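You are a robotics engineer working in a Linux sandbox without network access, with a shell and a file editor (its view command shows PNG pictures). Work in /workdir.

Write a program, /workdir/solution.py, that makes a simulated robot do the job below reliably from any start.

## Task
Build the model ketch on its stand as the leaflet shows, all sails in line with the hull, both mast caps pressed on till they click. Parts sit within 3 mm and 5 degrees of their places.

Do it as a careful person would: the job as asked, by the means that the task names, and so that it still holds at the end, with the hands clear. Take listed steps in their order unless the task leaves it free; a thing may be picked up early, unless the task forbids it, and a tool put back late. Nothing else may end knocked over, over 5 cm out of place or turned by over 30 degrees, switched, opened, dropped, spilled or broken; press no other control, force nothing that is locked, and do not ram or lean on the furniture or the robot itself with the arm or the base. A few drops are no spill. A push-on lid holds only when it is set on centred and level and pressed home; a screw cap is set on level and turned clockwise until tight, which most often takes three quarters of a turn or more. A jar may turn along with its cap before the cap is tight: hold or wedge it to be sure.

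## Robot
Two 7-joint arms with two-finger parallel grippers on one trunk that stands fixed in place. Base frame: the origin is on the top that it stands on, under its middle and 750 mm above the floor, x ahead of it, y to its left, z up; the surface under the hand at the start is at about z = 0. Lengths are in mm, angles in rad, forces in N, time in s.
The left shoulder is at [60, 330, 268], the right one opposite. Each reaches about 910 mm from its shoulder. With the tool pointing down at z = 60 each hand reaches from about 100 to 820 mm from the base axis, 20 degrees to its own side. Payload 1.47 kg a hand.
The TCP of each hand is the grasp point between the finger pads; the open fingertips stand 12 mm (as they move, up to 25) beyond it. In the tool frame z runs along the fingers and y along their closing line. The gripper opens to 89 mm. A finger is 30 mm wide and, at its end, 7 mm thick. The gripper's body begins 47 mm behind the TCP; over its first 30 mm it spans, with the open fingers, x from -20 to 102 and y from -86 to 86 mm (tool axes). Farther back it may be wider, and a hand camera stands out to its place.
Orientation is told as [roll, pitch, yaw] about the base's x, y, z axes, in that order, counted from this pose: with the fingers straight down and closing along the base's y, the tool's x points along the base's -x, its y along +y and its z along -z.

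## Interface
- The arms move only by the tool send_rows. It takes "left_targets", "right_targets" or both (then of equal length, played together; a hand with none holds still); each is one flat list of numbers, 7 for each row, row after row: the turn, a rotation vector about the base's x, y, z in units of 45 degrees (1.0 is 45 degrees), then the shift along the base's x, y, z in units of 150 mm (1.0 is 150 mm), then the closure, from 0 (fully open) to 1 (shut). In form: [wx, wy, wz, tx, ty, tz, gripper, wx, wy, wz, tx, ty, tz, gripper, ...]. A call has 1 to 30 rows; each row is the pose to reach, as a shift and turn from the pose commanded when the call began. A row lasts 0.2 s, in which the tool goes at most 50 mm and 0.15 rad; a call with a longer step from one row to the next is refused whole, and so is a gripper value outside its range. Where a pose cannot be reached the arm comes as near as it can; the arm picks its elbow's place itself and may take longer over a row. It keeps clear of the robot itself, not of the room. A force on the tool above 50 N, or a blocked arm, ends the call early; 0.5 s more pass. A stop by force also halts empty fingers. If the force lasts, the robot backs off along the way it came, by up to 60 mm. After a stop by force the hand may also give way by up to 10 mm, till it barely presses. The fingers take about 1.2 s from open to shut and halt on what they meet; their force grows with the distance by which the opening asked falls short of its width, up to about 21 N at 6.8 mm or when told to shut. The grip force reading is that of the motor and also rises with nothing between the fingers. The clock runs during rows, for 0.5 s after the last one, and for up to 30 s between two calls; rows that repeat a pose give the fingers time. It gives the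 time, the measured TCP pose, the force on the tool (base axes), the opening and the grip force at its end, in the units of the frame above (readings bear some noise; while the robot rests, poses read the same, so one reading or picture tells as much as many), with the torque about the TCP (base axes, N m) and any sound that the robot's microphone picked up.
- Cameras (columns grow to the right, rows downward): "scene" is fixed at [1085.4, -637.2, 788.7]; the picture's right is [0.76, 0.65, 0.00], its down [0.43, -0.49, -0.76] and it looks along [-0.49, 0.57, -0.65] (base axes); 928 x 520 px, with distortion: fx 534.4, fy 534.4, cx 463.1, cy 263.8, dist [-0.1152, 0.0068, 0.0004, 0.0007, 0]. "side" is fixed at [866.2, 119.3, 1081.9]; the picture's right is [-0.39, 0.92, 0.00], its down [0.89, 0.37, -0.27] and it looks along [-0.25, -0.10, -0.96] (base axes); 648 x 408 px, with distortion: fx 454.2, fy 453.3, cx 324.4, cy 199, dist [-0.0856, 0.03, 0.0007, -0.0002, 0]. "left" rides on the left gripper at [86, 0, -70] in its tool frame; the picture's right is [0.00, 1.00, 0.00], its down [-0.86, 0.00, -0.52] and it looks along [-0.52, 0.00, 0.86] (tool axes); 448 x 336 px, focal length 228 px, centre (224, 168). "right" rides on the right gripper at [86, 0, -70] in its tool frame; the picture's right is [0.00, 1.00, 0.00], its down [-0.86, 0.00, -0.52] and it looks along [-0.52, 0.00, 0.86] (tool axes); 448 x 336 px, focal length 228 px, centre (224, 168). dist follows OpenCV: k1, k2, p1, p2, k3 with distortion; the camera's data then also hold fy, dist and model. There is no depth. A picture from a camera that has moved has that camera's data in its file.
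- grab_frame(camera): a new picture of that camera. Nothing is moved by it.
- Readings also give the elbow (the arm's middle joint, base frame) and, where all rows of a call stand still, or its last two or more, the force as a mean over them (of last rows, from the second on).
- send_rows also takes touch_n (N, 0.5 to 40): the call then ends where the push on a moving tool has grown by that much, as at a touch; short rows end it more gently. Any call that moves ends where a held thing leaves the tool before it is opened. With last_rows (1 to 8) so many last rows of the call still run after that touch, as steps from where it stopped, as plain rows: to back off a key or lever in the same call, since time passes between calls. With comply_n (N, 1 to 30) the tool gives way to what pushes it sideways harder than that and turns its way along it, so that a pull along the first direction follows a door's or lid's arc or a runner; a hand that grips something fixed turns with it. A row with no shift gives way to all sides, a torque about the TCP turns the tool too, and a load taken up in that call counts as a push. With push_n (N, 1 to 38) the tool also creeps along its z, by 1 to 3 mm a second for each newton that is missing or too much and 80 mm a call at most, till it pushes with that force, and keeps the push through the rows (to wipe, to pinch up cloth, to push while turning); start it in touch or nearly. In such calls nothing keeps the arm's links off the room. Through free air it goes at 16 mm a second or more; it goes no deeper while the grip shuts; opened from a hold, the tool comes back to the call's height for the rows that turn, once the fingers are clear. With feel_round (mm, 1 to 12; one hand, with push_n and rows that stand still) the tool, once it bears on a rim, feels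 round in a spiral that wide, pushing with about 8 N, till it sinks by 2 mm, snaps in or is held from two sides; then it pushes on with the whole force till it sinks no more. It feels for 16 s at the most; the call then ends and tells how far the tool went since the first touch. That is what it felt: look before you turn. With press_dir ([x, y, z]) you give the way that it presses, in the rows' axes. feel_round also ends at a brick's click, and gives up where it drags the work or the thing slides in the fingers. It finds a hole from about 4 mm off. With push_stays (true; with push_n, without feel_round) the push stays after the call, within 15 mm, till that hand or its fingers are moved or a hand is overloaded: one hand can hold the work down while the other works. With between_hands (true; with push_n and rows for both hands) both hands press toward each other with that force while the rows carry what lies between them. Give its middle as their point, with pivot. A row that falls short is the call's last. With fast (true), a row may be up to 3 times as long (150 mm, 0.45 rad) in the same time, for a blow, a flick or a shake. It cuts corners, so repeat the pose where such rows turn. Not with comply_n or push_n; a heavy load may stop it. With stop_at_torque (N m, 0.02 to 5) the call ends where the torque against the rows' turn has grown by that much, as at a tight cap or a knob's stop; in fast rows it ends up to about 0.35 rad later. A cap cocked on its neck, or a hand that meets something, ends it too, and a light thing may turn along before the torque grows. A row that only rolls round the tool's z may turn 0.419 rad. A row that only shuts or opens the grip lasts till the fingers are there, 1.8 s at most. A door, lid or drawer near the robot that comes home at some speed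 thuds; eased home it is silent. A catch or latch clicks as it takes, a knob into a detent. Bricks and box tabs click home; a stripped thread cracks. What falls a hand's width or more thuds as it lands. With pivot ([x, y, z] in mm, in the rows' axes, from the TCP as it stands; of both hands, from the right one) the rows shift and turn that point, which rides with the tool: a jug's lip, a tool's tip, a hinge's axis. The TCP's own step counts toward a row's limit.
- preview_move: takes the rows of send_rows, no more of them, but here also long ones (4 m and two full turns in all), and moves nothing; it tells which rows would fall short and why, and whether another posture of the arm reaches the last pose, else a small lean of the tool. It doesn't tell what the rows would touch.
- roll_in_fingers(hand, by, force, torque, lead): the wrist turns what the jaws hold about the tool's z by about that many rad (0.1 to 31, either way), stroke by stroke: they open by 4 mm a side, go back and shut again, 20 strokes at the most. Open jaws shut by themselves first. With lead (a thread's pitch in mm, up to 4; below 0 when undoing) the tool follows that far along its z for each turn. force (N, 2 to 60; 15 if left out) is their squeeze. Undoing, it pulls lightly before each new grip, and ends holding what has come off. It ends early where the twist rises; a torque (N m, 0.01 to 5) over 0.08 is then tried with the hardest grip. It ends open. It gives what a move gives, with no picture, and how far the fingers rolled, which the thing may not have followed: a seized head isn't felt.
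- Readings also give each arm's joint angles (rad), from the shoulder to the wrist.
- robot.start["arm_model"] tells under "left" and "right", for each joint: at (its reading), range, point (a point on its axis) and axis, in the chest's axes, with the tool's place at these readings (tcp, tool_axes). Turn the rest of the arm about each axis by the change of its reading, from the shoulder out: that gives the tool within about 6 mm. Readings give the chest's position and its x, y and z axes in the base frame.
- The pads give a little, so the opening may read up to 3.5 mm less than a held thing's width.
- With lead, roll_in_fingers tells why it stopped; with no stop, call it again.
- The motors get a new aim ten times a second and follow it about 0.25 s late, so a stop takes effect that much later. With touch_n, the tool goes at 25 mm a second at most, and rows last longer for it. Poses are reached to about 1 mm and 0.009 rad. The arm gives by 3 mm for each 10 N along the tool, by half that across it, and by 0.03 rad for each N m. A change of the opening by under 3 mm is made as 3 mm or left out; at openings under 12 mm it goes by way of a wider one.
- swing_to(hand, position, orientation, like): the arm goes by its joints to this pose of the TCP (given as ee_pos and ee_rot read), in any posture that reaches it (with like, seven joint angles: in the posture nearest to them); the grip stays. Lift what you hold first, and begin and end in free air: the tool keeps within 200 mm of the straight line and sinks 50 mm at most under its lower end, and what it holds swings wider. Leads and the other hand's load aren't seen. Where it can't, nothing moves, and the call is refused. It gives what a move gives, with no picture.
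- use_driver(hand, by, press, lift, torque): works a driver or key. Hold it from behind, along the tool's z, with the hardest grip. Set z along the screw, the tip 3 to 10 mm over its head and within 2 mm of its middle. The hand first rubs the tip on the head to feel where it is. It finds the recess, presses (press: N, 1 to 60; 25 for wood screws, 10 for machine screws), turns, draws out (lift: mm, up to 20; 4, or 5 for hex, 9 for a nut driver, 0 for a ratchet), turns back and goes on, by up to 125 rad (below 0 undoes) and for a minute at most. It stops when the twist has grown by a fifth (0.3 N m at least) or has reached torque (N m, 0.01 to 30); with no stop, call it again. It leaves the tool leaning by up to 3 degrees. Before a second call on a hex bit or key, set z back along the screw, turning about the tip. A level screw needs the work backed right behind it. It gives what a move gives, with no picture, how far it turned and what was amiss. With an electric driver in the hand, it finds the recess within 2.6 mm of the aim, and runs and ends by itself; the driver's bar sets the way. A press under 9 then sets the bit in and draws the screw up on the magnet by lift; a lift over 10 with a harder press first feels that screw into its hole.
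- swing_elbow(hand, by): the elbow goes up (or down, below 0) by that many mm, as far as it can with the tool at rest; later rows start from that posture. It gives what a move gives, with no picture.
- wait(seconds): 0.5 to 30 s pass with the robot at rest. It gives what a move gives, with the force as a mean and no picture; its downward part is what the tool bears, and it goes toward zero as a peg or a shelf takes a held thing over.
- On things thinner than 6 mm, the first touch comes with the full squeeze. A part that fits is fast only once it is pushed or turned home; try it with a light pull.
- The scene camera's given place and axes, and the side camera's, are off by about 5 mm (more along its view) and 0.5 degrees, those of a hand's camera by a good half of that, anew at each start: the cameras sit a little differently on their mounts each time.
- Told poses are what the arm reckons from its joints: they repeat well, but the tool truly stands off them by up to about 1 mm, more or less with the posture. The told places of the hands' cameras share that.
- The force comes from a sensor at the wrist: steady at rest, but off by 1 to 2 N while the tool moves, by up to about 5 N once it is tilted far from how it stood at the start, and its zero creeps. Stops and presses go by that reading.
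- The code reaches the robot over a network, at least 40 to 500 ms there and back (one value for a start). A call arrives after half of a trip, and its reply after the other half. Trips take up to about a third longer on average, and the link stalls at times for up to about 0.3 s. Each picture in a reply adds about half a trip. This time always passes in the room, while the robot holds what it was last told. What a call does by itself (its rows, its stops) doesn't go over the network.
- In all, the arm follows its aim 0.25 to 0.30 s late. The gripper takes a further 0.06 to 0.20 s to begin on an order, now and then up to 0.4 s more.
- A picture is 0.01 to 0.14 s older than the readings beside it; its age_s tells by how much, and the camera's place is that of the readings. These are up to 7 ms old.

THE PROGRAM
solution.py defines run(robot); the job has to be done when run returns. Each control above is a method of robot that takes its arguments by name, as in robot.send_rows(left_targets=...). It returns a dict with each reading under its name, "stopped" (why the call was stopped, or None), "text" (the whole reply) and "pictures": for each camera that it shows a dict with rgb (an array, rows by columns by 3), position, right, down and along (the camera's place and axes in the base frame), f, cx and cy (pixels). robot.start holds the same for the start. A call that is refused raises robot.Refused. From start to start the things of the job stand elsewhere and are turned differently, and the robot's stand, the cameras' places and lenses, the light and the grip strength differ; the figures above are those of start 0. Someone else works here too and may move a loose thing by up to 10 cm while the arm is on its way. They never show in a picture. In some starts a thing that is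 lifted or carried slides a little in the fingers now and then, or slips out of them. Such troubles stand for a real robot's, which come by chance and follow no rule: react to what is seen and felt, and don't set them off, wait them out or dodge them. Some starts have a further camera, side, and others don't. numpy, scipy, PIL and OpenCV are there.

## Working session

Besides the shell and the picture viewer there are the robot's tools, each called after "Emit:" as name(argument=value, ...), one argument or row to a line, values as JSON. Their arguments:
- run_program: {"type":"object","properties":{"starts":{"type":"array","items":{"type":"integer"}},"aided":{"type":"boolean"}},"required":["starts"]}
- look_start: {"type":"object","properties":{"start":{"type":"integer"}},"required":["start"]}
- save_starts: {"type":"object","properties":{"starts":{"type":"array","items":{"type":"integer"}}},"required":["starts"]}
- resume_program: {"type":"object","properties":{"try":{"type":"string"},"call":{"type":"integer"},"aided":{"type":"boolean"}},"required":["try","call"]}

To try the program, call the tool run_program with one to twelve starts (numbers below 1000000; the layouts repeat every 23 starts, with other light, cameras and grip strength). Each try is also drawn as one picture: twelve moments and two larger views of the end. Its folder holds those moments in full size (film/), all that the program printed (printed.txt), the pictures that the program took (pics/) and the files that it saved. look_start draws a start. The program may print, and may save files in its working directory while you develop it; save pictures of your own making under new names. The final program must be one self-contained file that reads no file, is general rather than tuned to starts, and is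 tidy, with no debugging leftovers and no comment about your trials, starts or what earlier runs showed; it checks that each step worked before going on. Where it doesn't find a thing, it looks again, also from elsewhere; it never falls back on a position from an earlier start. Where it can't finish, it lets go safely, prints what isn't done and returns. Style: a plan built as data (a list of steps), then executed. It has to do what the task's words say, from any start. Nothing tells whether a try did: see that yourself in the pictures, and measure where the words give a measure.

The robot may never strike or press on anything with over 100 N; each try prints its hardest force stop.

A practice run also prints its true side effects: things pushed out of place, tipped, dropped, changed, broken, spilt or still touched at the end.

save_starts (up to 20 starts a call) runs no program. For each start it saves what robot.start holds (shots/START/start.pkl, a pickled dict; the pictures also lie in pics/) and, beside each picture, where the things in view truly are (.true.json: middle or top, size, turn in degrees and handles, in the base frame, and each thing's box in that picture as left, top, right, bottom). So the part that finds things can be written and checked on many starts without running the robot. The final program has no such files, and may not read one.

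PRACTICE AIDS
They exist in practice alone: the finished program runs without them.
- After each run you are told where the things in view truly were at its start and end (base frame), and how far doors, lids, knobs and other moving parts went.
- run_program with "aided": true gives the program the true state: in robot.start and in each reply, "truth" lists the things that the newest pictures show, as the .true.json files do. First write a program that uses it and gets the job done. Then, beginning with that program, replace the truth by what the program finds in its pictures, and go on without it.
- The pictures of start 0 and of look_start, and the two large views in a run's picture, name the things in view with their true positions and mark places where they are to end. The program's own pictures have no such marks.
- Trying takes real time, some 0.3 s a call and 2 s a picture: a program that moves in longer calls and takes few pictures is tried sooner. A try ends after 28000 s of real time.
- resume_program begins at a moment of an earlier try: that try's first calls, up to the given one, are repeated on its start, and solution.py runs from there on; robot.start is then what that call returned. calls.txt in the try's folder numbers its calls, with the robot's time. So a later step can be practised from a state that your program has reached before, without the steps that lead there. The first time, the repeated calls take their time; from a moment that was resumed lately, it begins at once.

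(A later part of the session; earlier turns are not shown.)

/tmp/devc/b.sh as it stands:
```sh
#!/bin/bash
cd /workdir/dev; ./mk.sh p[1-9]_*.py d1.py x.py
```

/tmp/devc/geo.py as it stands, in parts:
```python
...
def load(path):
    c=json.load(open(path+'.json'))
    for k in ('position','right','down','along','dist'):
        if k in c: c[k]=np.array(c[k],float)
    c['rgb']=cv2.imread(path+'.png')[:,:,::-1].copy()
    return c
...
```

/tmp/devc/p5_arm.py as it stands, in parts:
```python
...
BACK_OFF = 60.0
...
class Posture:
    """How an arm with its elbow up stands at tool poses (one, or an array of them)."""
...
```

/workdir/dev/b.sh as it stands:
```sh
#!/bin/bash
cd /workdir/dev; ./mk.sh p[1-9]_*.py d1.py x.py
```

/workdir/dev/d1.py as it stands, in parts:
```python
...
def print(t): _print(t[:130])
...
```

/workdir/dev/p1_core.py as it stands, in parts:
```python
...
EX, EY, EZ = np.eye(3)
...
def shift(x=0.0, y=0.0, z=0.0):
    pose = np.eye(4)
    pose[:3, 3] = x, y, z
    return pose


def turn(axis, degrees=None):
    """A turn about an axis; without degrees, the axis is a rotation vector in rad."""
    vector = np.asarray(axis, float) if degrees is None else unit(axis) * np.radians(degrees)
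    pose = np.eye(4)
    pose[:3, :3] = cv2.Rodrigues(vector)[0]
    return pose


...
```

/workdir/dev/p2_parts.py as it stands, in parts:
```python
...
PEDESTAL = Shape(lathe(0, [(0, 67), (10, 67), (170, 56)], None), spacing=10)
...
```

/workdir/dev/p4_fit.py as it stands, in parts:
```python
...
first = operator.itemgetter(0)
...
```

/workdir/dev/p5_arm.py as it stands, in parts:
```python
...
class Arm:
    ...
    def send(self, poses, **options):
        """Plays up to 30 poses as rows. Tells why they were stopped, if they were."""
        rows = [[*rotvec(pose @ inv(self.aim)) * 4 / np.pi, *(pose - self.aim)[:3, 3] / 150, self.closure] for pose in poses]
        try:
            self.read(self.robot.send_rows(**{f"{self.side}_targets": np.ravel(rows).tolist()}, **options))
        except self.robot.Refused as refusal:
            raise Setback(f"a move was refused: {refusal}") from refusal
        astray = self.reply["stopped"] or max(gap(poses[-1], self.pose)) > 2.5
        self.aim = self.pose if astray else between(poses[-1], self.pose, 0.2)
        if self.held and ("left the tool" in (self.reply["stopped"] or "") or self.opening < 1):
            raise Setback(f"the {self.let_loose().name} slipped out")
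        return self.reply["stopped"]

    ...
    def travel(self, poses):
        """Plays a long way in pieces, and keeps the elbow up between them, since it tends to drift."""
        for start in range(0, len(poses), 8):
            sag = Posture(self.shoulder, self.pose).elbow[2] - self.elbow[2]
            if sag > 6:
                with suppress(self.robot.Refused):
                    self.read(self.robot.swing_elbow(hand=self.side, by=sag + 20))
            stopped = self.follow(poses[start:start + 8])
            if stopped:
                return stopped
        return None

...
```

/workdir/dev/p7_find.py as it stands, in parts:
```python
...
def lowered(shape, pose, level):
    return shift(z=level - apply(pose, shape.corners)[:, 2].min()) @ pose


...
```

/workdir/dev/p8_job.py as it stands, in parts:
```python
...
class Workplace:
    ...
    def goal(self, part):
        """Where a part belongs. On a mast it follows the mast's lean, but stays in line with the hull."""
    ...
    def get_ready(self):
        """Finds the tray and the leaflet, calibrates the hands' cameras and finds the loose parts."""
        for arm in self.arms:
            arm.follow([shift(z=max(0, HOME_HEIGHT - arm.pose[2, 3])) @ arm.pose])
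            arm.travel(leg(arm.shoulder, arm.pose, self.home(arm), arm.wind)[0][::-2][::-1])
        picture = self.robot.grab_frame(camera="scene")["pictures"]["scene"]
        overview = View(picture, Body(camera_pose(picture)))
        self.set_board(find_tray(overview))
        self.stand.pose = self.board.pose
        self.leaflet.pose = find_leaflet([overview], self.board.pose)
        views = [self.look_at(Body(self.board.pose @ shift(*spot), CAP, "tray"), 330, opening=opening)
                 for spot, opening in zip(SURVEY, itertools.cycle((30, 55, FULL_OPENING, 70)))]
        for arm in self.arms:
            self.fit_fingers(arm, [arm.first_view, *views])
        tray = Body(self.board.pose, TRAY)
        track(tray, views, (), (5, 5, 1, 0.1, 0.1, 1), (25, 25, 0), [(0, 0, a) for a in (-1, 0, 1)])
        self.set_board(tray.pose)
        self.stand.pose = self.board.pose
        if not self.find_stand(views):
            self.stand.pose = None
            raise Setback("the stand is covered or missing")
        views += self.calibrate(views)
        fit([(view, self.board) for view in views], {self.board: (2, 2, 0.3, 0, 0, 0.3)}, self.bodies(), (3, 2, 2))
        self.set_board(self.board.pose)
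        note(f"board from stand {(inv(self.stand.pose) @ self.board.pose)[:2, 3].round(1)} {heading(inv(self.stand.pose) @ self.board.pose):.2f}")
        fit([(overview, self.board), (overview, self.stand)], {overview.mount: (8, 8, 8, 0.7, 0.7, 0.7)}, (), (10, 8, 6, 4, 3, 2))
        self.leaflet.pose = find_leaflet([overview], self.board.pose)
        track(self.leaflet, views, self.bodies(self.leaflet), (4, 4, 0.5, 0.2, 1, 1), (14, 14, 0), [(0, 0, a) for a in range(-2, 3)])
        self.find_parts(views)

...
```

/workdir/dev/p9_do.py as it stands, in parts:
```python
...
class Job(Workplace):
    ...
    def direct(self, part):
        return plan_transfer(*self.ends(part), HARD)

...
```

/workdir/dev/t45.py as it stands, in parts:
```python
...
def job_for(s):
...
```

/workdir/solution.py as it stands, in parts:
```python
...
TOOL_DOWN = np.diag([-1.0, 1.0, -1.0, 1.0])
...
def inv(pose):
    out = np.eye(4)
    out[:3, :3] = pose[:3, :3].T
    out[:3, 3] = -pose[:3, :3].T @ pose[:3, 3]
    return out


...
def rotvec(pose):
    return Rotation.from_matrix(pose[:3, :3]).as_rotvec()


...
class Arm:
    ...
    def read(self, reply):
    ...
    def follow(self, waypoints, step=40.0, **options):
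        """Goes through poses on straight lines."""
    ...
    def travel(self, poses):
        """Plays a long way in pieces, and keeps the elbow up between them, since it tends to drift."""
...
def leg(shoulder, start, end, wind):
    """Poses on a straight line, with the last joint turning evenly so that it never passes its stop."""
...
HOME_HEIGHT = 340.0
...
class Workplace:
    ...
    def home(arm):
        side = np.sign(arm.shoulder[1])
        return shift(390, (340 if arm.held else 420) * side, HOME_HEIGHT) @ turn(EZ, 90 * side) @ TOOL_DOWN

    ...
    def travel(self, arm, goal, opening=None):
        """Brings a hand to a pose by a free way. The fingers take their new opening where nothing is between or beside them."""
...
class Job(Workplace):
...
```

```bash
cd /workdir; python - <<'E'
import json,glob,os
fs=sorted(glob.glob('runs/043_start133/pics/*.json'),key=lambda f:int(os.path.basename(f).split('_')[0]))
for f in fs[-48:]:
    d=json.load(open(f)); print(os.path.basename(f), [round(x) for x in d['position']], [round(x,2) for x in d['along']], [round(x,2) for x in d['right']])
E
awk '{print $1,$2,$4}' runs/043_start133/calls.txt | sed -n 1380,1575p | tr '\n' ';' | sed 's/send_rows/r/g;s/grab_frame/G/g;s/swing_elbow/E/g'
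```

```text
1258_left.json [668, 106, 47] [-0.69, -0.68, -0.24] [0.7, -0.71, 0.0]
1266_left.json [533, -243, 354] [0.24, -0.04, -0.97] [-0.22, -0.97, -0.02]
1270_left.json [541, -213, 345] [0.23, -0.03, -0.97] [-0.22, -0.97, -0.02]
1274_left.json [543, -214, 336] [0.22, -0.03, -0.97] [-0.22, -0.97, -0.02]
1289_left.json [499, -206, 362] [0.23, -0.03, -0.97] [-0.22, -0.97, -0.03]
1298_right.json [590, -152, 330] [-0.26, -0.45, -0.85] [0.87, -0.5, 0.0]
1331_right.json [564, -108, 420] [-0.13, 0.24, -0.96] [-0.87, -0.5, -0.0]
1336_right.json [553, 1, 406] [0.0, -0.52, -0.85] [1.0, 0.0, 0.0]
1345_left.json [354, 150, 151] [0.14, 0.24, -0.96] [-0.87, 0.5, 0.0]
1350_left.json [484, 187, 111] [-0.72, 0.0, -0.7] [-0.0, -1.0, -0.0]
1372_right.json [684, -115, 315] [-0.52, -0.0, -0.85] [-0.0, -1.0, 0.0]
1379_right.json [389, -13, 274] [0.62, -0.36, -0.7] [0.5, 0.86, 0.0]
1384_right.json [533, -32, 420] [0.14, -0.25, -0.96] [0.87, 0.5, -0.0]
1390_right.json [611, -107, 406] [-0.45, 0.26, -0.86] [-0.5, -0.87, 0.0]
1398_left.json [355, 146, 150] [0.14, 0.24, -0.96] [-0.87, 0.5, 0.0]
1403_left.json [485, 184, 110] [-0.72, -0.0, -0.69] [-0.0, -1.0, 0.01]
1426_right.json [684, -114, 315] [-0.51, -0.0, -0.86] [0.0, -1.0, 0.0]
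1433_right.json [389, -13, 273] [0.62, -0.36, -0.69] [0.5, 0.86, -0.0]
1438_right.json [533, -34, 420] [0.14, -0.25, -0.96] [0.87, 0.5, -0.01]
1444_right.json [610, -109, 406] [-0.45, 0.26, -0.86] [-0.5, -0.86, 0.0]
1452_left.json [354, 146, 150] [0.14, 0.24, -0.96] [-0.87, 0.5, -0.01]
1457_left.json [484, 183, 110] [-0.72, 0.0, -0.69] [-0.0, -1.0, -0.0]
1480_right.json [684, -114, 315] [-0.52, -0.0, -0.86] [-0.0, -1.0, 0.01]
1487_right.json [389, -13, 272] [0.62, -0.36, -0.69] [0.5, 0.87, 0.0]
1492_right.json [534, -34, 421] [0.14, -0.24, -0.96] [0.87, 0.5, -0.0]
1497_right.json [612, -109, 406] [-0.45, 0.26, -0.86] [-0.5, -0.87, 0.0]
1506_left.json [354, 146, 150] [0.14, 0.24, -0.96] [-0.86, 0.5, -0.0]
1511_left.json [484, 184, 110] [-0.72, -0.0, -0.69] [0.0, -1.0, 0.0]
1533_right.json [684, -113, 316] [-0.52, 0.0, -0.86] [0.0, -1.0, -0.0]
1540_right.json [389, -12, 272] [0.63, -0.37, -0.69] [0.5, 0.86, -0.0]
1545_right.json [533, -34, 421] [0.14, -0.24, -0.96] [0.87, 0.5, 0.0]
1550_right.json [611, -108, 407] [-0.45, 0.26, -0.86] [-0.5, -0.87, -0.0]
1558_left.json [354, 146, 150] [0.14, 0.24, -0.96] [-0.87, 0.5, -0.0]
1564_left.json [484, 184, 110] [-0.72, -0.0, -0.69] [-0.0, -1.0, 0.0]
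1586_right.json [684, -114, 315] [-0.52, 0.0, -0.85] [-0.01, -1.0, -0.0]
1593_right.json [388, -13, 273] [0.63, -0.36, -0.69] [0.5, 0.87, -0.0]
1598_right.json [534, -34, 421] [0.14, -0.24, -0.96] [0.86, 0.5, -0.0]
1603_right.json [611, -109, 406] [-0.45, 0.26, -0.86] [-0.5, -0.87, 0.0]
1611_left.json [354, 147, 151] [0.14, 0.24, -0.96] [-0.87, 0.5, -0.0]
1616_left.json [484, 183, 110] [-0.72, 0.0, -0.69] [-0.01, -1.0, 0.0]
1640_right.json [684, -114, 316] [-0.52, 0.0, -0.86] [0.0, -1.0, -0.0]
1647_right.json [389, -13, 272] [0.63, -0.36, -0.69] [0.5, 0.87, -0.0]
1652_right.json [534, -34, 421] [0.14, -0.24, -0.96] [0.87, 0.5, 0.0]
1657_right.json [612, -108, 406] [-0.45, 0.26, -0.85] [-0.5, -0.87, -0.0]
1665_left.json [355, 146, 150] [0.14, 0.24, -0.96] [-0.87, 0.5, 0.0]
1670_left.json [485, 184, 110] [-0.72, 0.0, -0.69] [-0.0, -1.0, 0.0]
1693_right.json [684, -114, 315] [-0.52, 0.0, -0.86] [-0.0, -1.0, 0.0]
1700_right.json [389, -13, 273] [0.62, -0.36, -0.69] [0.5, 0.87, 0.0]
1380 1900.5 G;1381 1903.5 r;1382 1905.8 r;1383 1908.1 r;1384 1909.1 E;1385 1911.4 r;1386 1912.5 r;1387 1913.5 r;1388 1913.7 G;1389 1916.1 r;1390 1918.4 r;1391 1920.1 r;1392 1921.1 r;1393 1921.3 G;1394 1925.8 r;1395 1928.1 r;1396 1929.3 E;1397 1930.4 r;1398 1932.0 r;1399 1933.4 E;1400 1935.7 r;1401 1937.9 r;1402 1939.2 E;1403 1941.4 r;1404 1943.7 r;1405 1945.0 E;1406 1946.5 r;1407 1947.3 r;1408 1948.2 r;1409 1950.1 r;1410 1951.2 E;1411 1952.9 r;1412 1955.1 r;1413 1956.8 r;1414 1958.1 r;1415 1959.1 r;1416 1959.3 G;1417 1961.1 r;1418 1963.3 r;1419 1965.6 r;1420 1967.5 r;1421 1969.0 r;1422 1970.0 r;1423 1970.2 G;1424 1983.9 r;1425 1986.1 r;1426 1987.0 r;1427 1988.1 r;1428 1988.2 G;1429 1990.7 r;1430 1992.9 r;1431 1995.2 r;1432 1996.3 r;1433 1996.4 G;1434 1999.3 r;1435 2001.6 r;1436 2003.9 r;1437 2005.0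 E;1438 2007.3 r;1439 2008.3 r;1440 2009.4 r;1441 2009.5 G;1442 2012.0 r;1443 2014.2 r;1444 2015.9 r;1445 2017.0 r;1446 2017.1 G;1447 2021.8 r;1448 2024.0 r;1449 2025.2 E;1450 2026.3 r;1451 2027.8 r;1452 2029.1 E;1453 2031.3 r;1454 2033.8 r;1455 2035.0 E;1456 2037.4 r;1457 2039.7 r;1458 2041.0 E;1459 2042.5 r;1460 2043.3 r;1461 2044.2 r;1462 2046.3 r;1463 2048.1 r;1464 2050.3 r;1465 2052.0 r;1466 2053.3 r;1467 2054.3 r;1468 2054.5 G;1469 2056.2 r;1470 2058.5 r;1471 2060.9 r;1472 2062.8 r;1473 2064.2 r;1474 2065.3 r;1475 2065.4 G;1476 2078.8 r;1477 2081.1 r;1478 2081.9 r;1479 2083.0 r;1480 2083.2 G;1481 2085.6 r;1482 2087.9 r;1483 2090.2 r;1484 2091.2 r;1485 2091.4 G;1486 2094.3 r;1487 2096.6 r;1488 2098.8 r;1489 2099.9 E;1490 2102.2 r;1491 2103.3 r;1492 2104.3 r;1493 2104.5 G;1494 2106.9 r;1495 2109.2 r;1496 2110.9 r;1497 2111.9 r;1498 2112.1 G;1499 2116.9 r;1500 2119.2 r;1501 2120.4 E;1502 2121.5 r;1503 2123.2 r;1504 2124.4 E;1505 2126.7 r;1506 2129.0 r;1507 2130.3 E;1508 2132.5 r;1509 2134.8 r;1510 2136.2 E;1511 2137.6 r;1512 2138.5 r;1513 2139.4 r;1514 2141.5 r;1515 2143.2 r;1516 2146.2 r;1517 2147.9 r;1518 2149.2 r;1519 2150.3 r;1520 2150.4 G;1521 2152.3 r;1522 2154.6 r;1523 2156.8 r;1524 2159.5 r;1525 2161.0 r;1526 2162.0 r;1527 2162.2 G;1528 2175.9 r;1529 2178.2 r;1530 2179.0 r;1531 2180.1 r;1532 2180.2 G;1533 2182.7 r;1534 2185.0 r;1535 2187.3 r;1536 2188.4 r;1537 2188.5 G;1538 2191.5 r;1539 2193.7 r;1540 2196.0 r;1541 2197.1 E;1542 2199.4 r;1543 2200.5 r;1544 2201.5 r;1545 2201.7 G;1546 2204.1 r;1547 2206.4 r;1548 2208.1 r;1549 2209.1 r;1550 2209.3 G;1551 2214.0 r;1552 2216.3 r;1553 2217.5 E;1554 2218.6 r;1555 2220.3 r;1556 2221.6 E;1557 2223.8 r;1558 2226.1 r;1559 2227.3 E;1560 2229.6 r;1561 2232.0 r;1562 2233.3 E;1563 2234.8 r;1564 2235.7 r;1565 2236.5 r;1566 2238.6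 r;1567 2239.7 E;1568 2241.6 r;1569 2244.0 r;1570 2246.2 r;1571 2248.5 r;1572 2249.5 r;1573 2249.7 G;1574 2252.3 r;1575 2255.3 r;
```

```bash
cd /workdir; cat dev/t45.py; ls runs/043_start123/film; python - <<'E'
from PIL import Image
a=[Image.open(f'runs/043_start133/pics/{n}_left.png') for n in (1665,1670)]
im=Image.new('RGB',(896,336));im.paste(a[0],(0,0));im.paste(a[1],(448,0));im.save('v/a.png')
E
```

```text
"offline dry run of the whole plan from the truth files"
from t15 import *
import devlib,json
def T(s):
    out={}
    for f in sorted(glob.glob('/workdir/shots/%d/*.true.json'%s)+glob.glob('/workdir/shots/%d/*/*.true.json'%s)):
        t=json.load(open(f));t=t if isinstance(t,list) else t.get('things',t)
        for x in t:
            if 'centre' in x: out.setdefault(x['name'],x)
    return out
def job_for(s):
    class R: start=pickle.load(open('../shots/%d/start.pkl'%s,'rb'))
    job=Job(R());t=T(s);m=t['long mast']['centre']
    job.set_board(shift(m[0]-25,m[1]-410,11)@turn(EZ,90));job.stand.pose=job.board.pose
    pic=R.start['pictures']['scene'];job.leaflet.pose=find_leaflet([View(pic,Body(camera_pose(pic)))],job.board.pose)
    for a in job.arms: a.pose=a.aim=job.home(a);a.wind=float(Posture(a.shoulder,a.pose).wind)
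    for n in ('red hull','blue hull','cask','hatch','dinghy','cabin','lifebuoy','main cap'):
        p=job.parts[n];x=t[TN.get(n,n)];c=np.array(x['centre'],float)
        pose=shift(*c)@turn(EZ,x['yaw'])@(turn(EY,90) if x['tilt']>80 else np.eye(4))@shift(*-p.shape.middle)
        p.pose=lowered(p.shape,pose,ground(job.board.pose,c))
        if 5<x['tilt']<80:
            L=leaning(job.board.pose,p.shape,pose)
            if L: p.pose=min(L,key=lambda q:abs(angle(q[:3,2],EZ)-x['tilt']))
    return job
row=[]
devlib.note=lambda t,p=None: None
Job.locate=lambda s,p:None
def fly(job,arm,goal,what):
    try: route(arm,goal,job.room(arm))
    except NoWay: row.append('NOWAY(%s)'%what)
    arm.pose=arm.aim=goal;arm.wind=float(Posture(arm.shoulder,goal).wind)
def take(s,p,t):
    arm=t.arm;p.pose=p.pose@t.first;tool=p.pose@t.grasp;o=s.other(arm);o.pose=o.aim=s.home(o);o.wind=float(Posture(o.shoulder,o.pose).wind)
    arm.opening=t.opening;fly(s,arm,tool@shift(z=-BACK_OFF),'to '+p.name)
    arm.pose=arm.aim=shift(*s.way_out(p))@tool;arm.opening=t.pinch.width
    p.pose,p.support,arm.held,p.handy=inv(t.grasp),None,p,False
def lay(s,arm,pose,tr,sup):
    p=arm.held;fly(s,arm,shift(z=20+25*p.kind.large)@pose@inv(p.pose),'lay '+p.name)
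    arm.pose=arm.aim=pose@inv(p.pose)@shift(z=-BACK_OFF);arm.held=None;p.pose=pose;p.support=sup
    row.append('%s>%s'%(p.name[:5],middle_of(p)[:2].round().astype(int)))
Job.shove=lambda s,p:row.append('SHOVE(%s)'%p.name)
Job.take=take;Job.lay=lay
if __name__=='__main__':
  for s in map(int,sys.argv[1:]):
    job=job_for(s);t0=time.time();row.clear()
    for p in job.parts.values():
        if p.pose is None: continue
        for o in job.parts.values():
            if not o.built and not o.handy and o.pose is not None: job.make_handy(o,o is p)
        tr=job.direct(p)
        if not tr or tr.cost>13: row.append('[%s %s]'%(p.name,tr and '%.0f'%tr.cost))
        if tr:
            take(job,p,tr);a=tr.arm;k=p.kind
            fly(job,a,shift(z=10)@job.goal(p)@shift(*np.subtract(k.berth,np.multiply(k.way,k.entry+3)))@tr.last@inv(p.pose),'put '+p.name)
            a.pose=a.aim=job.goal(p)@tr.last@inv(p.pose)@shift(z=-BACK_OFF);a.held=None
        p.pose=job.goal(p);p.built=True;p.support='seat'
    print(s,*row,'%.0fs'%(time.time()-t0),flush=True)
00_0s.png
01_42s.png
02_115s.png
03_212s.png
04_358s.png
05_552s.png
06_841s.png
07_1042s.png
08_1283s.png
09_1581s.png
10_2051s.png
11_2477s.png
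```

View /workdir/v/a.png

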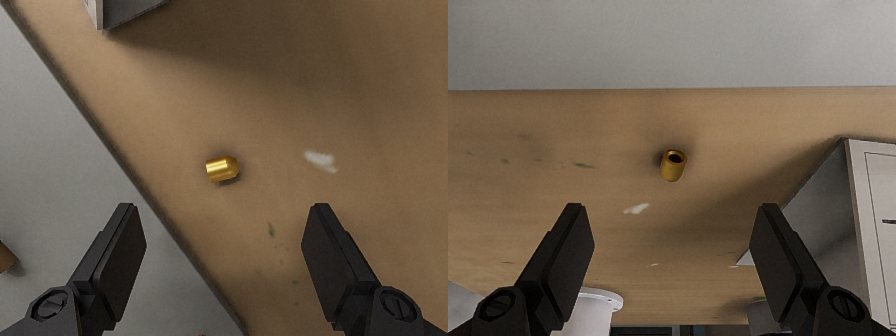

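```bash
cd /workdir/dev; ls ../shots | tr '\n' ' '; cat > t72.py <<'E'
from t45 import *
job=job_for(18)
for p in job.parts.values():
    if p.name!='main cap': p.pose=job.goal(p);p.built=True;p.support='seat'
cap=job.parts['main cap'];print(job.board.pose[:3,3],cap.support)
for yaw in (170,180,190):
    pose=shift(385,183,8)@turn(EZ,yaw)@turn(EY,90)@shift(*-cap.shape.middle)
    cap.pose=lowered(cap.shape,pose,0.);cap.misses=[]
    for k in range(7):
        t=job.direct(cap)
        if not t: print(None);break
        tool=cap.pose@t.first@t.grasp;h=tool@shift(z=-BACK_OFF);P=Posture(t.arm.shoulder,h)
        print(yaw,t.arm.side,round(t.cost,1),'z',tool[:3,2].round(2),'x',tool[:3,0].round(2),'hub',P.hub.round(),'wrist',P.wrist.round(),'span',P.span.round(),'bend',P.bend.round(),'roll',P.roll.round(),'wind',P.wind.round(),'elbow',P.elbow.round())
        if k==0 and yaw==180: print(h.round(4).tolist())
        cap.misses.append(tool)
print(PEDESTAL.corners.min(0),PEDESTAL.corners.max(0))
E
python t72.py; python - <<'E'
import pickle
s=pickle.load(open('/workdir/shots/18/start.pkl','rb'));print(s['arm_model']['left']['range'])
E
```

```text
0 1 10 11 12 14 15 16 17 18 19 2 20 21 22 23 24 28 29 3 32 33 4 5 55 6 7 8 9 [ 550. -115.   11.] ground
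170 right 14.7 z [ 0.78 -0.14 -0.61] x [ 0.6  -0.11  0.79] hub [136. 227. 216.] wrist [157. 166. 256.] span 506.0 bend 62.0 roll 64.0 wind 132.0 elbow [ 103. -111.  465.]
170 right 18.7 z [ 0.78 -0.14 -0.61] x [ 0.6  -0.11  0.79] hub [136. 227. 216.] wrist [157. 166. 256.] span 506.0 bend 62.0 roll 64.0 wind 132.0 elbow [ 103. -111.  465.]
170 right 22.7 z [ 0.78 -0.14 -0.61] x [ 0.6  -0.11  0.79] hub [136. 227. 216.] wrist [157. 166. 256.] span 506.0 bend 62.0 roll 64.0 wind 132.0 elbow [ 103. -111.  465.]
170 right 26.7 z [ 0.78 -0.14 -0.61] x [ 0.6  -0.11  0.79] hub [136. 227. 216.] wrist [157. 166. 256.] span 506.0 bend 62.0 roll 64.0 wind 132.0 elbow [ 103. -111.  465.]
170 right 30.7 z [ 0.78 -0.14 -0.61] x [ 0.6  -0.11  0.79] hub [136. 227. 216.] wrist [157. 166. 256.] span 506.0 bend 62.0 roll 64.0 wind 132.0 elbow [ 103. -111.  465.]
170 right 34.7 z [ 0.78 -0.14 -0.61] x [ 0.6  -0.11  0.79] hub [136. 227. 216.] wrist [157. 166. 256.] span 506.0 bend 62.0 roll 64.0 wind 132.0 elbow [ 103. -111.  465.]
170 right 38.7 z [ 0.78 -0.14 -0.61] x [ 0.6  -0.11  0.79] hub [136. 227. 216.] wrist [157. 166. 256.] span 506.0 bend 62.0 roll 64.0 wind 132.0 elbow [ 103. -111.  465.]
180 right 15.2 z [ 0.87 -0.   -0.5 ] x [ 0.5  -0.    0.87] hub [109. 183. 180.] wrist [138. 135. 231.] span 473.0 bend 60.0 roll 79.0 wind 141.0 elbow [  96. -117.  473.]
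[[0.5, -0.0, 0.866, 322.2599], [-0.0, -1.0, -0.0, 183.0], [0.866, 0.0, -0.5, 56.6481], [0.0, 0.0, 0.0, 1.0]]
180 right 19.2 z [ 0.87 -0.   -0.5 ] x [ 0.5  -0.    0.87] hub [109. 183. 180.] wrist [138. 135. 231.] span 473.0 bend 60.0 roll 79.0 wind 141.0 elbow [  96. -117.  473.]
180 right 23.2 z [ 0.87 -0.   -0.5 ] x [ 0.5  -0.    0.87] hub [109. 183. 180.] wrist [138. 135. 231.] span 473.0 bend 60.0 roll 79.0 wind 141.0 elbow [  96. -117.  473.]
180 right 27.2 z [ 0.87 -0.   -0.5 ] x [ 0.5  -0.    0.87] hub [109. 183. 180.] wrist [138. 135. 231.] span 473.0 bend 60.0 roll 79.0 wind 141.0 elbow [  96. -117.  473.]
180 right 31.2 z [ 0.87 -0.   -0.5 ] x [ 0.5  -0.    0.87] hub [109. 183. 180.] wrist [138. 135. 231.] span 473.0 bend 60.0 roll 79.0 wind 141.0 elbow [  96. -117.  473.]
180 right 35.2 z [ 0.87 -0.   -0.5 ] x [ 0.5  -0.    0.87] hub [109. 183. 180.] wrist [138. 135. 231.] span 473.0 bend 60.0 roll 79.0 wind 141.0 elbow [  96. -117.  473.]
180 right 39.2 z [ 0.87 -0.   -0.5 ] x [ 0.5  -0.    0.87] hub [109. 183. 180.] wrist [138. 135. 231.] span 473.0 bend 60.0 roll 79.0 wind 141.0 elbow [  96. -117.  473.]
None
[-67.41 -67.41   0.  ] [ 67.41  67.41 170.  ]
[[-3.05433, 3.05433], [-2.02458, 2.05949], [-3.05433, 3.05433], [-0.05236, 3.15905], [-3.05433, 3.05433], [-1.65806, 3.10669], [-3.05433, 3.05433]]
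```

```bash
cd /workdir/dev; cat mk.sh; cat > x.py <<'E'

def run(robot):
    job=Job(robot)
    for arm in job.arms:
        arm.follow([shift(z=max(0, HOME_HEIGHT - arm.pose[2, 3])) @ arm.pose])
        arm.travel(leg(arm.shoulder, arm.pose, job.home(arm), arm.wind)[0][::-2][::-1])
    dice=np.random.default_rng(1);out=[]
    def preview(arm,goal):
        poses=leg(arm.shoulder,arm.pose,goal,arm.wind)[0]
        poses=poses[::-max(1,(len(poses)+11)//12)][::-1]
        rows=[[*rotvec(p@inv(arm.aim))*4/np.pi,*(p-arm.aim)[:3,3]/150,arm.closure] for p in poses]
        try: r=robot.preview_move(**{f"{arm.side}_targets":np.ravel(rows).tolist()})
        except robot.Refused as e: r=dict(text='REFUSED %s'%e)
        out.append((arm.side,goal,len(poses),r['text']))
        return r
    r=preview(job.arms[1],np.array([[0.5, -0.0, 0.866, 322.2599], [-0.0, -1.0, -0.0, 183.0], [0.866, 0.0, -0.5, 56.6481], [0.0, 0.0, 0.0, 1.0]]))
    print(r['text'][:700])
    t0=time.time()
    while len(out)<400 and time.time()-t0<150:
        arm=job.arms[1]
        goal=shift(dice.uniform(230,480),dice.uniform(-450,400),dice.uniform(20,200))@turn(EZ,dice.uniform(-100,100))@turn(EY,-dice.uniform(15,75))@turn(EZ,dice.choice((0,180))+dice.uniform(-30,30))@TOOL_DOWN
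        P=Posture(arm.shoulder,goal)
        if np.isfinite(P.strain) and P.hub[0]<230: preview(arm,goal)
    pickle.dump(out,open('prev.pkl','wb'));print(str(len(out)))
print=_print
E
./b.sh; python -c "import ast;ast.parse(open('/workdir/solution.py').read())"
```

```text
#!/bin/bash
cd /workdir/dev; cat "$@" > ../solution.py; python3 -m py_compile ../solution.py
```

Emit:
run_program(
  starts=[133],
)

```text
start 133: the program ran to its end; ended at 78 s after 410 calls; force stops 0; side effects: none; picture: runs/044_start133/film.png
truly, at the start (base frame, mm): red lower hull middle [725.0, -330.0, 28.0], turned 90.0 degrees; blue upper hull middle [725.0, 130.0, 34.0], turned 90.0 degrees; rudder middle [650.0, -452.0, 49.0], turned 90.0 degrees; bowsprit middle [650.0, 209.0, 25.0], turned -77.0 degrees; deck cabin middle [626.0, -354.0, 25.0], turned 128.0 degrees; lifebuoy middle [603.0, -283.0, 15.0], turned -98.0 degrees; water cask middle [640.0, 26.0, 21.0], turned -91.0 degrees; dinghy middle [751.0, -98.0, 19.0], turned 40.0 degrees; fore hatch middle [641.0, -83.0, 18.0], turned 106.0 degrees; long mast middle [575.0, 295.0, 109.0], turned 90.0 degrees; short mast middle [575.0, -495.0, 71.0], turned 90.0 degrees; large sail middle [460.0, -396.0, 75.0], turned 90.0 degrees; topsail middle [460.0, 256.0, 42.0], turned 90.0 degrees; small sail middle [545.0, -399.0, 63.0], turned 90.0 degrees; foresail middle [540.0, 188.0, 84.0], turned 90.0 degrees; mast cap middle [585.0, 24.0, 18.0], turned -37.0 degrees
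truly, at the end (base frame, mm): red lower hull middle [725.0, -330.0, 28.0], turned 90.0 degrees; blue upper hull middle [725.0, 130.0, 34.0], turned 90.0 degrees; rudder middle [650.0, -452.0, 49.0], turned 90.0 degrees; bowsprit middle [650.0, 209.0, 25.0], turned -77.0 degrees; deck cabin middle [626.0, -354.0, 25.0], turned 128.0 degrees; lifebuoy middle [603.0, -283.0, 15.0], turned -98.0 degrees; water cask middle [640.0, 26.0, 21.0], turned -91.0 degrees; dinghy middle [751.0, -98.0, 19.0], turned 40.0 degrees; fore hatch middle [641.0, -83.0, 18.0], turned 106.0 degrees; long mast middle [575.0, 295.0, 109.0], turned 90.0 degrees; short mast middle [575.0, -495.0, 71.0], turned 90.0 degrees; large sail middle [460.0, -396.0, 75.0], turned 90.0 degrees; topsail middle [460.0, 256.0, 42.0], turned 90.0 degrees; small sail middle [545.0, -399.0, 63.0], turned 90.0 degrees; foresail middle [540.0, 188.0, 84.0], turned 90.0 degrees; mast cap middle [585.0, 24.0, 18.0], turned -37.0 degrees
every row is in reach
400
```

```bash
cd /workdir/dev; cp ../dev_bak8/solution.py ../solution.py
```

```text
(no output)
```

```bash
cd /workdir/dev; cat > t73.py <<'E'
from t45 import *
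import collections
out=pickle.load(open('../runs/044_start133/prev.pkl','rb'))
sh=np.array([60,-330,268.])
print(collections.Counter(__import__('re').sub(r'[-\d.]+','#',o[3])[:200] for o in out).most_common(12))
bad=[o for o in out if 'every row' not in o[3]]
print(len(bad))
for o in bad[:45]:
    P=Posture(sh,o[1]);print(o[1][:3,3].round(),'hub',P.hub.round(),'wrist',P.wrist.round(),'sp %d b %d r %d w %d'%(P.span,P.bend,P.roll,P.wind),o[2],o[3][:150])
E
python t73.py
```

```text
[('every row is in reach', 318), ('right hand would fall short: row # (row #: the arm would meet the other arm; short by # mm and # rad; no clear posture reaches the last pose from here; it does with the tool turned by [#, #, #] rad ab', 35), ('right hand would fall short: row #, # (row #: the arm would meet the other arm; short by # mm and # rad; no clear posture reaches the last pose from here; it does with the tool turned by [#, #, #] rad', 15), ("right hand would fall short: row # (row #: the arm would meet the robot's body; short by # mm and # rad; no clear posture reaches the last pose from here; it does with the tool turned by [#, #, #] rad", 10), ("right hand would fall short: row #, # (row #: the arm would meet the robot's body; short by # mm and # rad; no clear posture reaches the last pose from here; it does with the tool turned by [#, #, #] ", 6), ('right hand would fall short: row #, # (row #: the arm would meet the other arm; short by # mm and # rad; no clear posture reaches the last pose from here)', 4), ('right hand would fall short: row #, #, # (row #: the arm would meet the other arm; short by # mm and # rad; no clear posture reaches the last pose from here)', 3), ('right hand would fall short: row #, # (row #: joint #, # at its end (# is at the shoulder); short by # mm and #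 rad; another posture of the arm reaches the last pose)', 2), ('right hand would fall short: row #, #, # (row #: joint #, # at its end (# is at the shoulder); short by # mm and # rad; another posture of the arm reaches the last pose)', 2), ('right hand would fall short: row #, #, # (row #: the arm would meet the other arm; short by # mm and # rad; no clear posture reaches the last pose from here; it does with the tool turned by [#, #, #] ', 1), ("right hand would fall short: row #, #, # (row #: the arm would meet the robot's body; short by # mm and # rad; no clear posture reaches the last pose from here)", 1), ('right hand would fall short: row # (row #: joint #, # at its end (# is at the shoulder); short by # mm and # rad; another posture of the arm reaches the last pose)', 1)]
82
[246. 252.  50.] hub [121. 310. 254.] wrist [128. 238. 279.] sp 572 b 68 r 34 w -65 11 right hand would fall short: row 11 (row 11: the arm would meet the other arm; short by 71.0 mm and 0.07 rad; no clear posture reaches the last pose f
[325. 166. 138.] hub [104. 221. 234.] wrist [113. 164. 285.] sp 497 b 78 r 68 w -51 12 right hand would fall short: row 12 (row 12: the arm would meet the other arm; short by 41.0 mm and 0.105 rad; no clear posture reaches the last pose 
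[ 354. -367.  112.] hub [ 229. -569.  177.] wrist [ 221. -542.  247.] sp 266 b 81 r 65 w 28 11 right hand would fall short: row 10, 11 (row 10: joint 4, 7 at its end (1 is at the shoulder); short by 4.0 mm and 1.117 rad; another posture of the a
[276. 277. 179.] hub [ 68. 236. 306.] wrist [100. 176. 339.] sp 512 b 59 r 73 w -78 11 right hand would fall short: row 11 (row 11: the arm would meet the other arm; short by 57.0 mm and 0.105 rad; no clear posture reaches the last pose 
[324. 294. 157.] hub [ 91. 322. 232.] wrist [ 96. 258. 273.] sp 589 b 82 r 73 w -52 11 right hand would fall short: row 10, 11 (row 10: the arm would meet the other arm; short by 50.0 mm and 0.105 rad; no clear posture reaches the last p
[248. 109.  46.] hub [118. 294. 146.] wrist [103. 251. 207.] sp 586 b 104 r 36 w 136 12 right hand would fall short: row 12 (row 12: the arm would meet the other arm; short by 48.0 mm and 0.367 rad; no clear posture reaches the last pose 
[272. 343.  74.] hub [111. 321. 260.] wrist [137. 250. 274.] sp 585 b 54 r 50 w 87 12 right hand would fall short: row 11, 12 (row 11: the arm would meet the other arm; short by 14.0 mm and 0.052 rad; no clear posture reaches the last p
[289. 239.  40.] hub [110. 240. 209.] wrist [140. 179. 242.] sp 516 b 53 r 63 w 108 11 right hand would fall short: row 11 (row 11: the arm would meet the robot's body; short by 44.0 mm and 0.227 rad; no clear posture reaches the last po
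[261. 237.  55.] hub [111. 277. 247.] wrist [128. 208. 274.] sp 541 b 62 r 44 w 116 11 right hand would fall short: row 11 (row 11: the arm would meet the other arm; short by 61.0 mm and 0.314 rad; no clear posture reaches the last pose 
[313. 299.  63.] hub [ 88. 260. 155.] wrist [117. 210. 205.] sp 546 b 63 r 86 w 112 11 right hand would fall short: row 11 (row 11: the arm would meet the other arm; short by 25.0 mm and 0.14 rad; no clear posture reaches the last pose f
[299. 181.  81.] hub [109. 263. 216.] wrist [116. 203. 262.] sp 536 b 78 r 54 w 155 11 right hand would fall short: row 11 (row 11: the arm would meet the other arm; short by 57.0 mm and 0.401 rad; no clear posture reaches the last pose 
[249. 330. 164.] hub [ 27. 302. 268.] wrist [ 51. 240. 303.] sp 570 b 71 r 72 w 129 12 right hand would fall short: row 11, 12 (row 11: the arm would meet the other arm; short by 66.0 mm and 0.332 rad; no clear posture reaches the last p
[352. 353. 160.] hub [135. 315. 270.] wrist [160. 249. 298.] sp 588 b 60 r 75 w -40 12 right hand would fall short: row 12 (row 12: the arm would meet the other arm; short by 66.0 mm and 0.157 rad; no clear posture reaches the last pose 
[288. 359.  44.] hub [170. 357. 261.] wrist [177. 282. 264.] sp 622 b 60 r 32 w 76 11 right hand would fall short: row 11 (row 11: the arm would meet the other arm; short by 21.0 mm and 0.087 rad; no clear posture reaches the last pose 
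[240. -57.  59.] hub [ 16.   1. 144.] wrist [ 36. -23. 213.] sp 312 b 74 r 66 w -33 11 right hand would fall short: row 11 (row 11: the arm would meet the robot's body; short by 36.0 mm and 0.087 rad; no clear posture reaches the last po
[242. 323.  38.] hub [ 86. 293. 226.] wrist [120. 228. 244.] sp 561 b 48 r 54 w -67 12 right hand would fall short: row 11, 12 (row 11: the arm would meet the other arm; short by 37.0 mm and 0.035 rad; no clear posture reaches the last p
[300. 156.  89.] hub [ 86. 213. 197.] wrist [ 99. 160. 250.] sp 492 b 75 r 65 w 149 11 right hand would fall short: row 11 (row 11: the arm would meet the other arm; short by 36.0 mm and 0.244 rad; no clear posture reaches the last pose 
[250. 273.  26.] hub [ 95. 240. 215.] wrist [136. 180. 238.] sp 516 b 43 r 61 w 139 12 right hand would fall short: row 12 (row 12: the arm would meet the other arm; short by 65.0 mm and 0.332 rad; no clear posture reaches the last pose 
[234. 279. 141.] hub [145. 346. 361.] wrist [138. 273. 381.] sp 618 b 86 r 23 w -53 11 right hand would fall short: row 11 (row 11: the arm would meet the other arm; short by 40.0 mm and 0.052 rad; no clear posture reaches the last pose 
[254. 179.  86.] hub [ 72. 289. 211.] wrist [ 71. 232. 261.] sp 562 b 89 r 48 w 122 11 right hand would fall short: row 10, 11 (row 10: the arm would meet the robot's body; short by 60.0 mm and 0.332 rad; no clear posture reaches the las
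[260. 175.  67.] hub [138. 307. 236.] wrist [131. 245. 279.] sp 579 b 88 r 33 w 115 11 right hand would fall short: row 11 (row 11: the arm would meet the other arm; short by 53.0 mm and 0.332 rad; no clear posture reaches the last pose 
[318. 113. 198.] hub [133. 254. 278.] wrist [115. 201. 330.] sp 537 b 101 r 55 w -55 11 right hand would fall short: row 11 (row 11: the arm would meet the other arm; short by 22.0 mm and 0.07 rad; no clear posture reaches the last pose f
[233. 228. 189.] hub [ 50. 350. 301.] wrist [ 34. 288. 342.] sp 622 b 109 r 49 w -48 10 right hand would fall short: row 9, 10 (row 9: the arm would meet the other arm; short by 51.0 mm and 0.122 rad; no clear posture reaches the last pos
[ 329. -389.  121.] hub [ 195. -583.  195.] wrist [ 188. -551.  264.] sp 255 b 81 r 60 w 28 11 right hand would fall short: row 9, 10, 11 (row 9: joint 2, 4 at its end (1 is at the shoulder); short by 7.0 mm and 1.641 rad; another posture of the
[307. 217. 113.] hub [ 98. 318. 196.] wrist [ 89. 260. 244.] sp 591 b 95 r 60 w 120 11 right hand would fall short: row 10, 11 (row 10: the arm would meet the other arm; short by 47.0 mm and 0.297 rad; no clear posture reaches the last p
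[266. 155.  63.] hub [ 85. 199. 225.] wrist [108. 139. 267.] sp 471 b 62 r 56 w -44 10 right hand would fall short: row 10 (row 10: the arm would meet the other arm; short by 34.0 mm and 0.052 rad; no clear posture reaches the last pose 
[276. 205.  32.] hub [ 81. 224. 181.] wrist [109. 169. 226.] sp 502 b 61 r 65 w -68 10 right hand would fall short: row 10 (row 10: the arm would meet the other arm; short by 43.0 mm and 0.07 rad; no clear posture reaches the last pose f
[262. 299.  22.] hub [110. 353. 208.] wrist [117. 282. 235.] sp 615 b 74 r 41 w 105 11 right hand would fall short: row 10, 11 (row 10: the arm would meet the other arm; short by 42.0 mm and 0.175 rad; no clear posture reaches the last p
[245. 285. 126.] hub [ 22. 336. 220.] wrist [ 26. 272. 262.] sp 603 b 90 r 62 w -50 11 right hand would fall short: row 9, 10, 11 (row 9: the arm would meet the other arm; short by 24.0 mm and 0.035 rad; no clear posture reaches the last
[ 299. -370.  127.] hub [ 196. -565.  237.] wrist [ 183. -523.  299.] sp 231 b 79 r 52 w 30 11 right hand would fall short: row 10, 11 (row 10: joint 2, 4 at its end (1 is at the shoulder); short by 9.0 mm and 1.885 rad; another posture of the a
[292. 275.  38.] hub [103. 357. 174.] wrist [102. 291. 212.] sp 625 b 86 r 51 w -60 11 right hand would fall short: row 10, 11 (row 10: the arm would meet the other arm; short by 58.0 mm and 0.105 rad; no clear posture reaches the last p
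[238.  23.  82.] hub [ 14. -26. 175.] wrist [ 46. -44. 241.] sp 287 b 66 r 91 w -21 12 right hand would fall short: row 12 (row 12: the arm would meet the robot's body; short by 20.0 mm and 0.052 rad; no clear posture reaches the last po
[297. 368. 148.] hub [ 97. 262. 247.] wrist [142. 214. 286.] sp 550 b 47 r 93 w -72 12 right hand would fall short: row 11, 12 (row 11: the arm would meet the other arm; short by 6.0 mm and 0.017 rad; no clear posture reaches the last po
[277. 239. 171.] hub [ 74. 325. 280.] wrist [ 68. 261. 320.] sp 593 b 94 r 56 w 124 11 right hand would fall short: row 10, 11 (row 10: the arm would meet the robot's body; short by 38.0 mm and 0.227 rad; no clear posture reaches the las
[385. 366.  81.] hub [152. 322. 149.] wrist [175. 263. 192.] sp 609 b 63 r 90 w 140 12 right hand would fall short: row 12 (row 12: the arm would meet the robot's body; short by 47.0 mm and 0.314 rad; no clear posture reaches the last po
[294. 288.  33.] hub [115. 256. 199.] wrist [153. 197. 229.] sp 536 b 47 r 69 w -74 11 right hand would fall short: row 11 (row 11: the arm would meet the other arm; short by 35.0 mm and 0.035 rad; no clear posture reaches the last pose 
[260. 319. 183.] hub [ 29. 336. 266.] wrist [ 37. 270. 302.] sp 601 b 85 r 69 w -79 11 right hand would fall short: row 9, 10, 11 (row 9: the arm would meet the other arm; short by 12.0 mm and 0.017 rad; no clear posture reaches the last
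[232.  80. 108.] hub [ 65. 209. 236.] wrist [ 66. 156. 290.] sp 487 b 88 r 43 w 145 12 right hand would fall short: row 12 (row 12: the arm would meet the other arm; short by 48.0 mm and 0.367 rad; no clear posture reaches the last pose 
[302. 377.  52.] hub [ 75. 325. 132.] wrist [103. 269. 175.] sp 607 b 65 r 85 w -63 12 right hand would fall short: row 10, 11, 12 (row 10: the arm would meet the other arm; short by 15.0 mm and 0.017 rad; no clear posture reaches the la
[283. 396.  47.] hub [ 56. 363. 137.] wrist [ 78. 299. 170.] sp 636 b 71 r 76 w -89 10 right hand would fall short: row 8, 9, 10 (row 8: the arm would meet the other arm; short by 24.0 mm and 0.035 rad; no clear posture reaches the last 
[291. 102. 180.] hub [122. 246. 289.] wrist [109. 191. 340.] sp 528 b 98 r 48 w 132 12 right hand would fall short: row 12 (row 12: the arm would meet the robot's body; short by 22.0 mm and 0.175 rad; no clear posture reaches the last po
[279. 289.  81.] hub [162. 345. 290.] wrist [160. 271. 309.] sp 610 b 75 r 31 w 114 11 right hand would fall short: row 11 (row 11: the arm would meet the other arm; short by 20.0 mm and 0.105 rad; no clear posture reaches the last pose 
[300. 394. 111.] hub [ 97. 341. 242.] wrist [129. 275. 263.] sp 609 b 57 r 69 w 138 12 right hand would fall short: row 11, 12 (row 11: the arm would meet the other arm; short by 46.0 mm and 0.227 rad; no clear posture reaches the last p
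[314. 265.  34.] hub [139. 263. 207.] wrist [167. 199. 236.] sp 540 b 52 r 61 w -79 11 right hand would fall short: row 11 (row 11: the arm would meet the other arm; short by 8.0 mm and 0.0 rad; no clear posture reaches the last pose fro
[234. 221.  25.] hub [138. 287. 243.] wrist [143. 215. 267.] sp 551 b 64 r 28 w 146 12 right hand would fall short: row 12 (row 12: the arm would meet the other arm; short by 42.0 mm and 0.244 rad; no clear posture reaches the last pose 
```

```bash
cd /workdir; python - <<'E'
from PIL import Image
import glob
fs=sorted(glob.glob('runs/043_start133/film/*.png'));print(fs, Image.open(fs[0]).size)
a=[Image.open(f) for f in fs[-2:]]
w,h=a[0].size
im=Image.new('RGB',(2*w,h));im.paste(a[0],(0,0));im.paste(a[1],(w,0));im.save('v/a.png')
E
```

```text
['runs/043_start133/film/00_0s.png', 'runs/043_start133/film/01_43s.png', 'runs/043_start133/film/02_107s.png', 'runs/043_start133/film/03_242s.png', 'runs/043_start133/film/04_374s.png', 'runs/043_start133/film/05_573s.png', 'runs/043_start133/film/06_830s.png', 'runs/043_start133/film/07_1021s.png', 'runs/043_start133/film/08_1256s.png', 'runs/043_start133/film/09_1627s.png', 'runs/043_start133/film/10_1999s.png', 'runs/043_start133/film/11_2375s.png'] (640, 400)
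```

View /workdir/v/a.png

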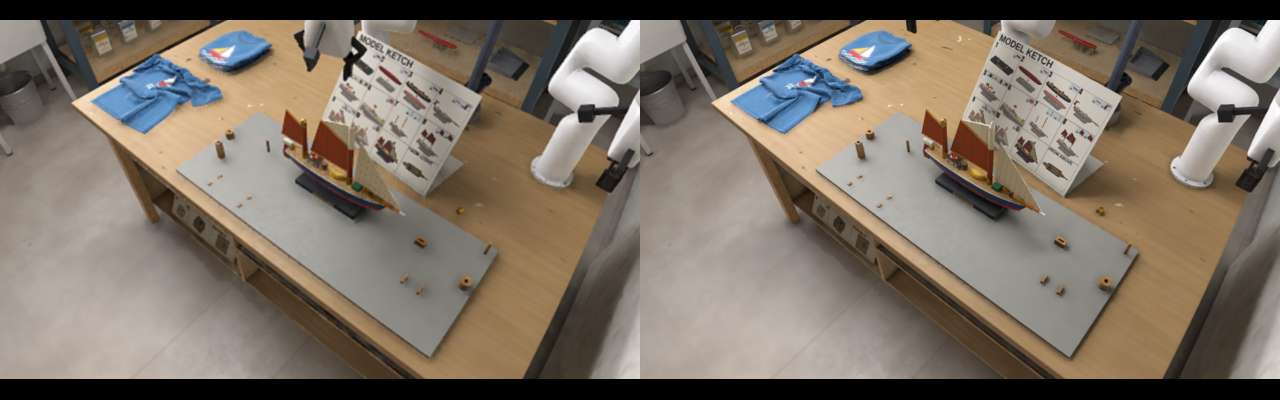

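```bash
cd /workdir/dev; cat > t73.py <<'E'
from t45 import *
out=pickle.load(open('../runs/044_start133/prev.pkl','rb'))
sh=np.array([60,-330,268.]);oth=sh*(1,-1,1)
rows=[]
for o in out:
    P=Posture(sh,o[1]);bad='would meet' in o[3]
    d=np.linalg.norm((P.hub-oth)[:2]);t=min(np.linalg.norm(P.hub[:2]),np.linalg.norm(P.wrist[:2]))
    rows.append((d,t,bad,P.hub.round(),P.span,'joint' in o[3]))
print('by d');print(' '.join('%d%s'%(r[0],'X' if r[2] else '') for r in sorted(rows,key=lambda r:r[0])[:150]))
print('by t');print(' '.join('%d%s(z%d)'%(r[1],'X' if r[2] else '',r[3][2]) for r in sorted([r for r in rows if r[0]>190],key=lambda r:r[1])[:50]))
print('span');print(' '.join('%d%s'%(r[4],'X' if r[5] else '') for r in sorted(rows,key=lambda r:r[4])[:50]))
print([(r[3],round(r[0])) for r in rows if r[2] and r[0]>130])
E
python t73.py
```

```text
by d
6X 14X 15X 21X 24X 28X 31X 31X 31X 33X 38X 39X 39X 42X 43X 44X 44X 45X 50X 50X 51X 52X 54X 63X 66X 68X 69X 70X 70X 70X 73X 74X 75X 76X 77X 79X 80 81X 81X 82X 82X 83X 84X 86X 87 89X 90X 91X 91X 92X 92X 93X 93X 94X 96X 97X 97X 99X 101 101X 102X 102X 103X 104X 105X 108X 108 109 109X 113 113 113 113 113X 114 114X 114 114 114 115 117X 118X 118X 119X 119 120 120X 120 120X 121 122 122 125 125 125 126 127 128 129 129 130 130 130 130 133 133X 133X 134 135 136 136 136 137 139 139 139 140 140X 141 143 143 143 143 144 144 144 145 146 148 148 148 148 149 150 150 151 152 153 154 154 154 154 155 155 155 157 157 158 158 160
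by t
16X(z144) 29X(z175) 46(z284) 49(z219) 54(z201) 57(z281) 62(z216) 67(z192) 76(z267) 76(z286) 76(z279) 79(z268) 85(z263) 86(z284) 87(z135) 89(z269) 90(z196) 90(z241) 95(z265) 95(z319) 98(z397) 98(z297) 99(z323) 101(z251) 102(z280) 102(z151) 110(z227) 110(z114) 111(z279) 112(z291) 113(z280) 114(z352) 117(z328) 119(z239) 121(z376) 121(z304) 123(z332) 123(z248) 128(z243) 128(z279) 130(z245) 131(z237) 133(z254) 133(z309) 135(z245) 137(z269) 137(z269) 137(z311) 137(z386) 138(z317)
span
231X 232 232 232 232 234 235 235 236 237 237 238 239 239 251 253 253 254 254 254X 255 255X 256 256 257 257 259 259 260 263 266X 267 268 268 268 269 269 271 275 276 277 278 278 278 280 280 282 282 285 286
[(array([ 16.,   1., 144.]), 332), (array([ 85., 199., 225.]), 134), (array([ 14., -26., 175.]), 359), (array([ 72., 190., 236.]), 141), (array([ 95., 201., 212.]), 134)]
```

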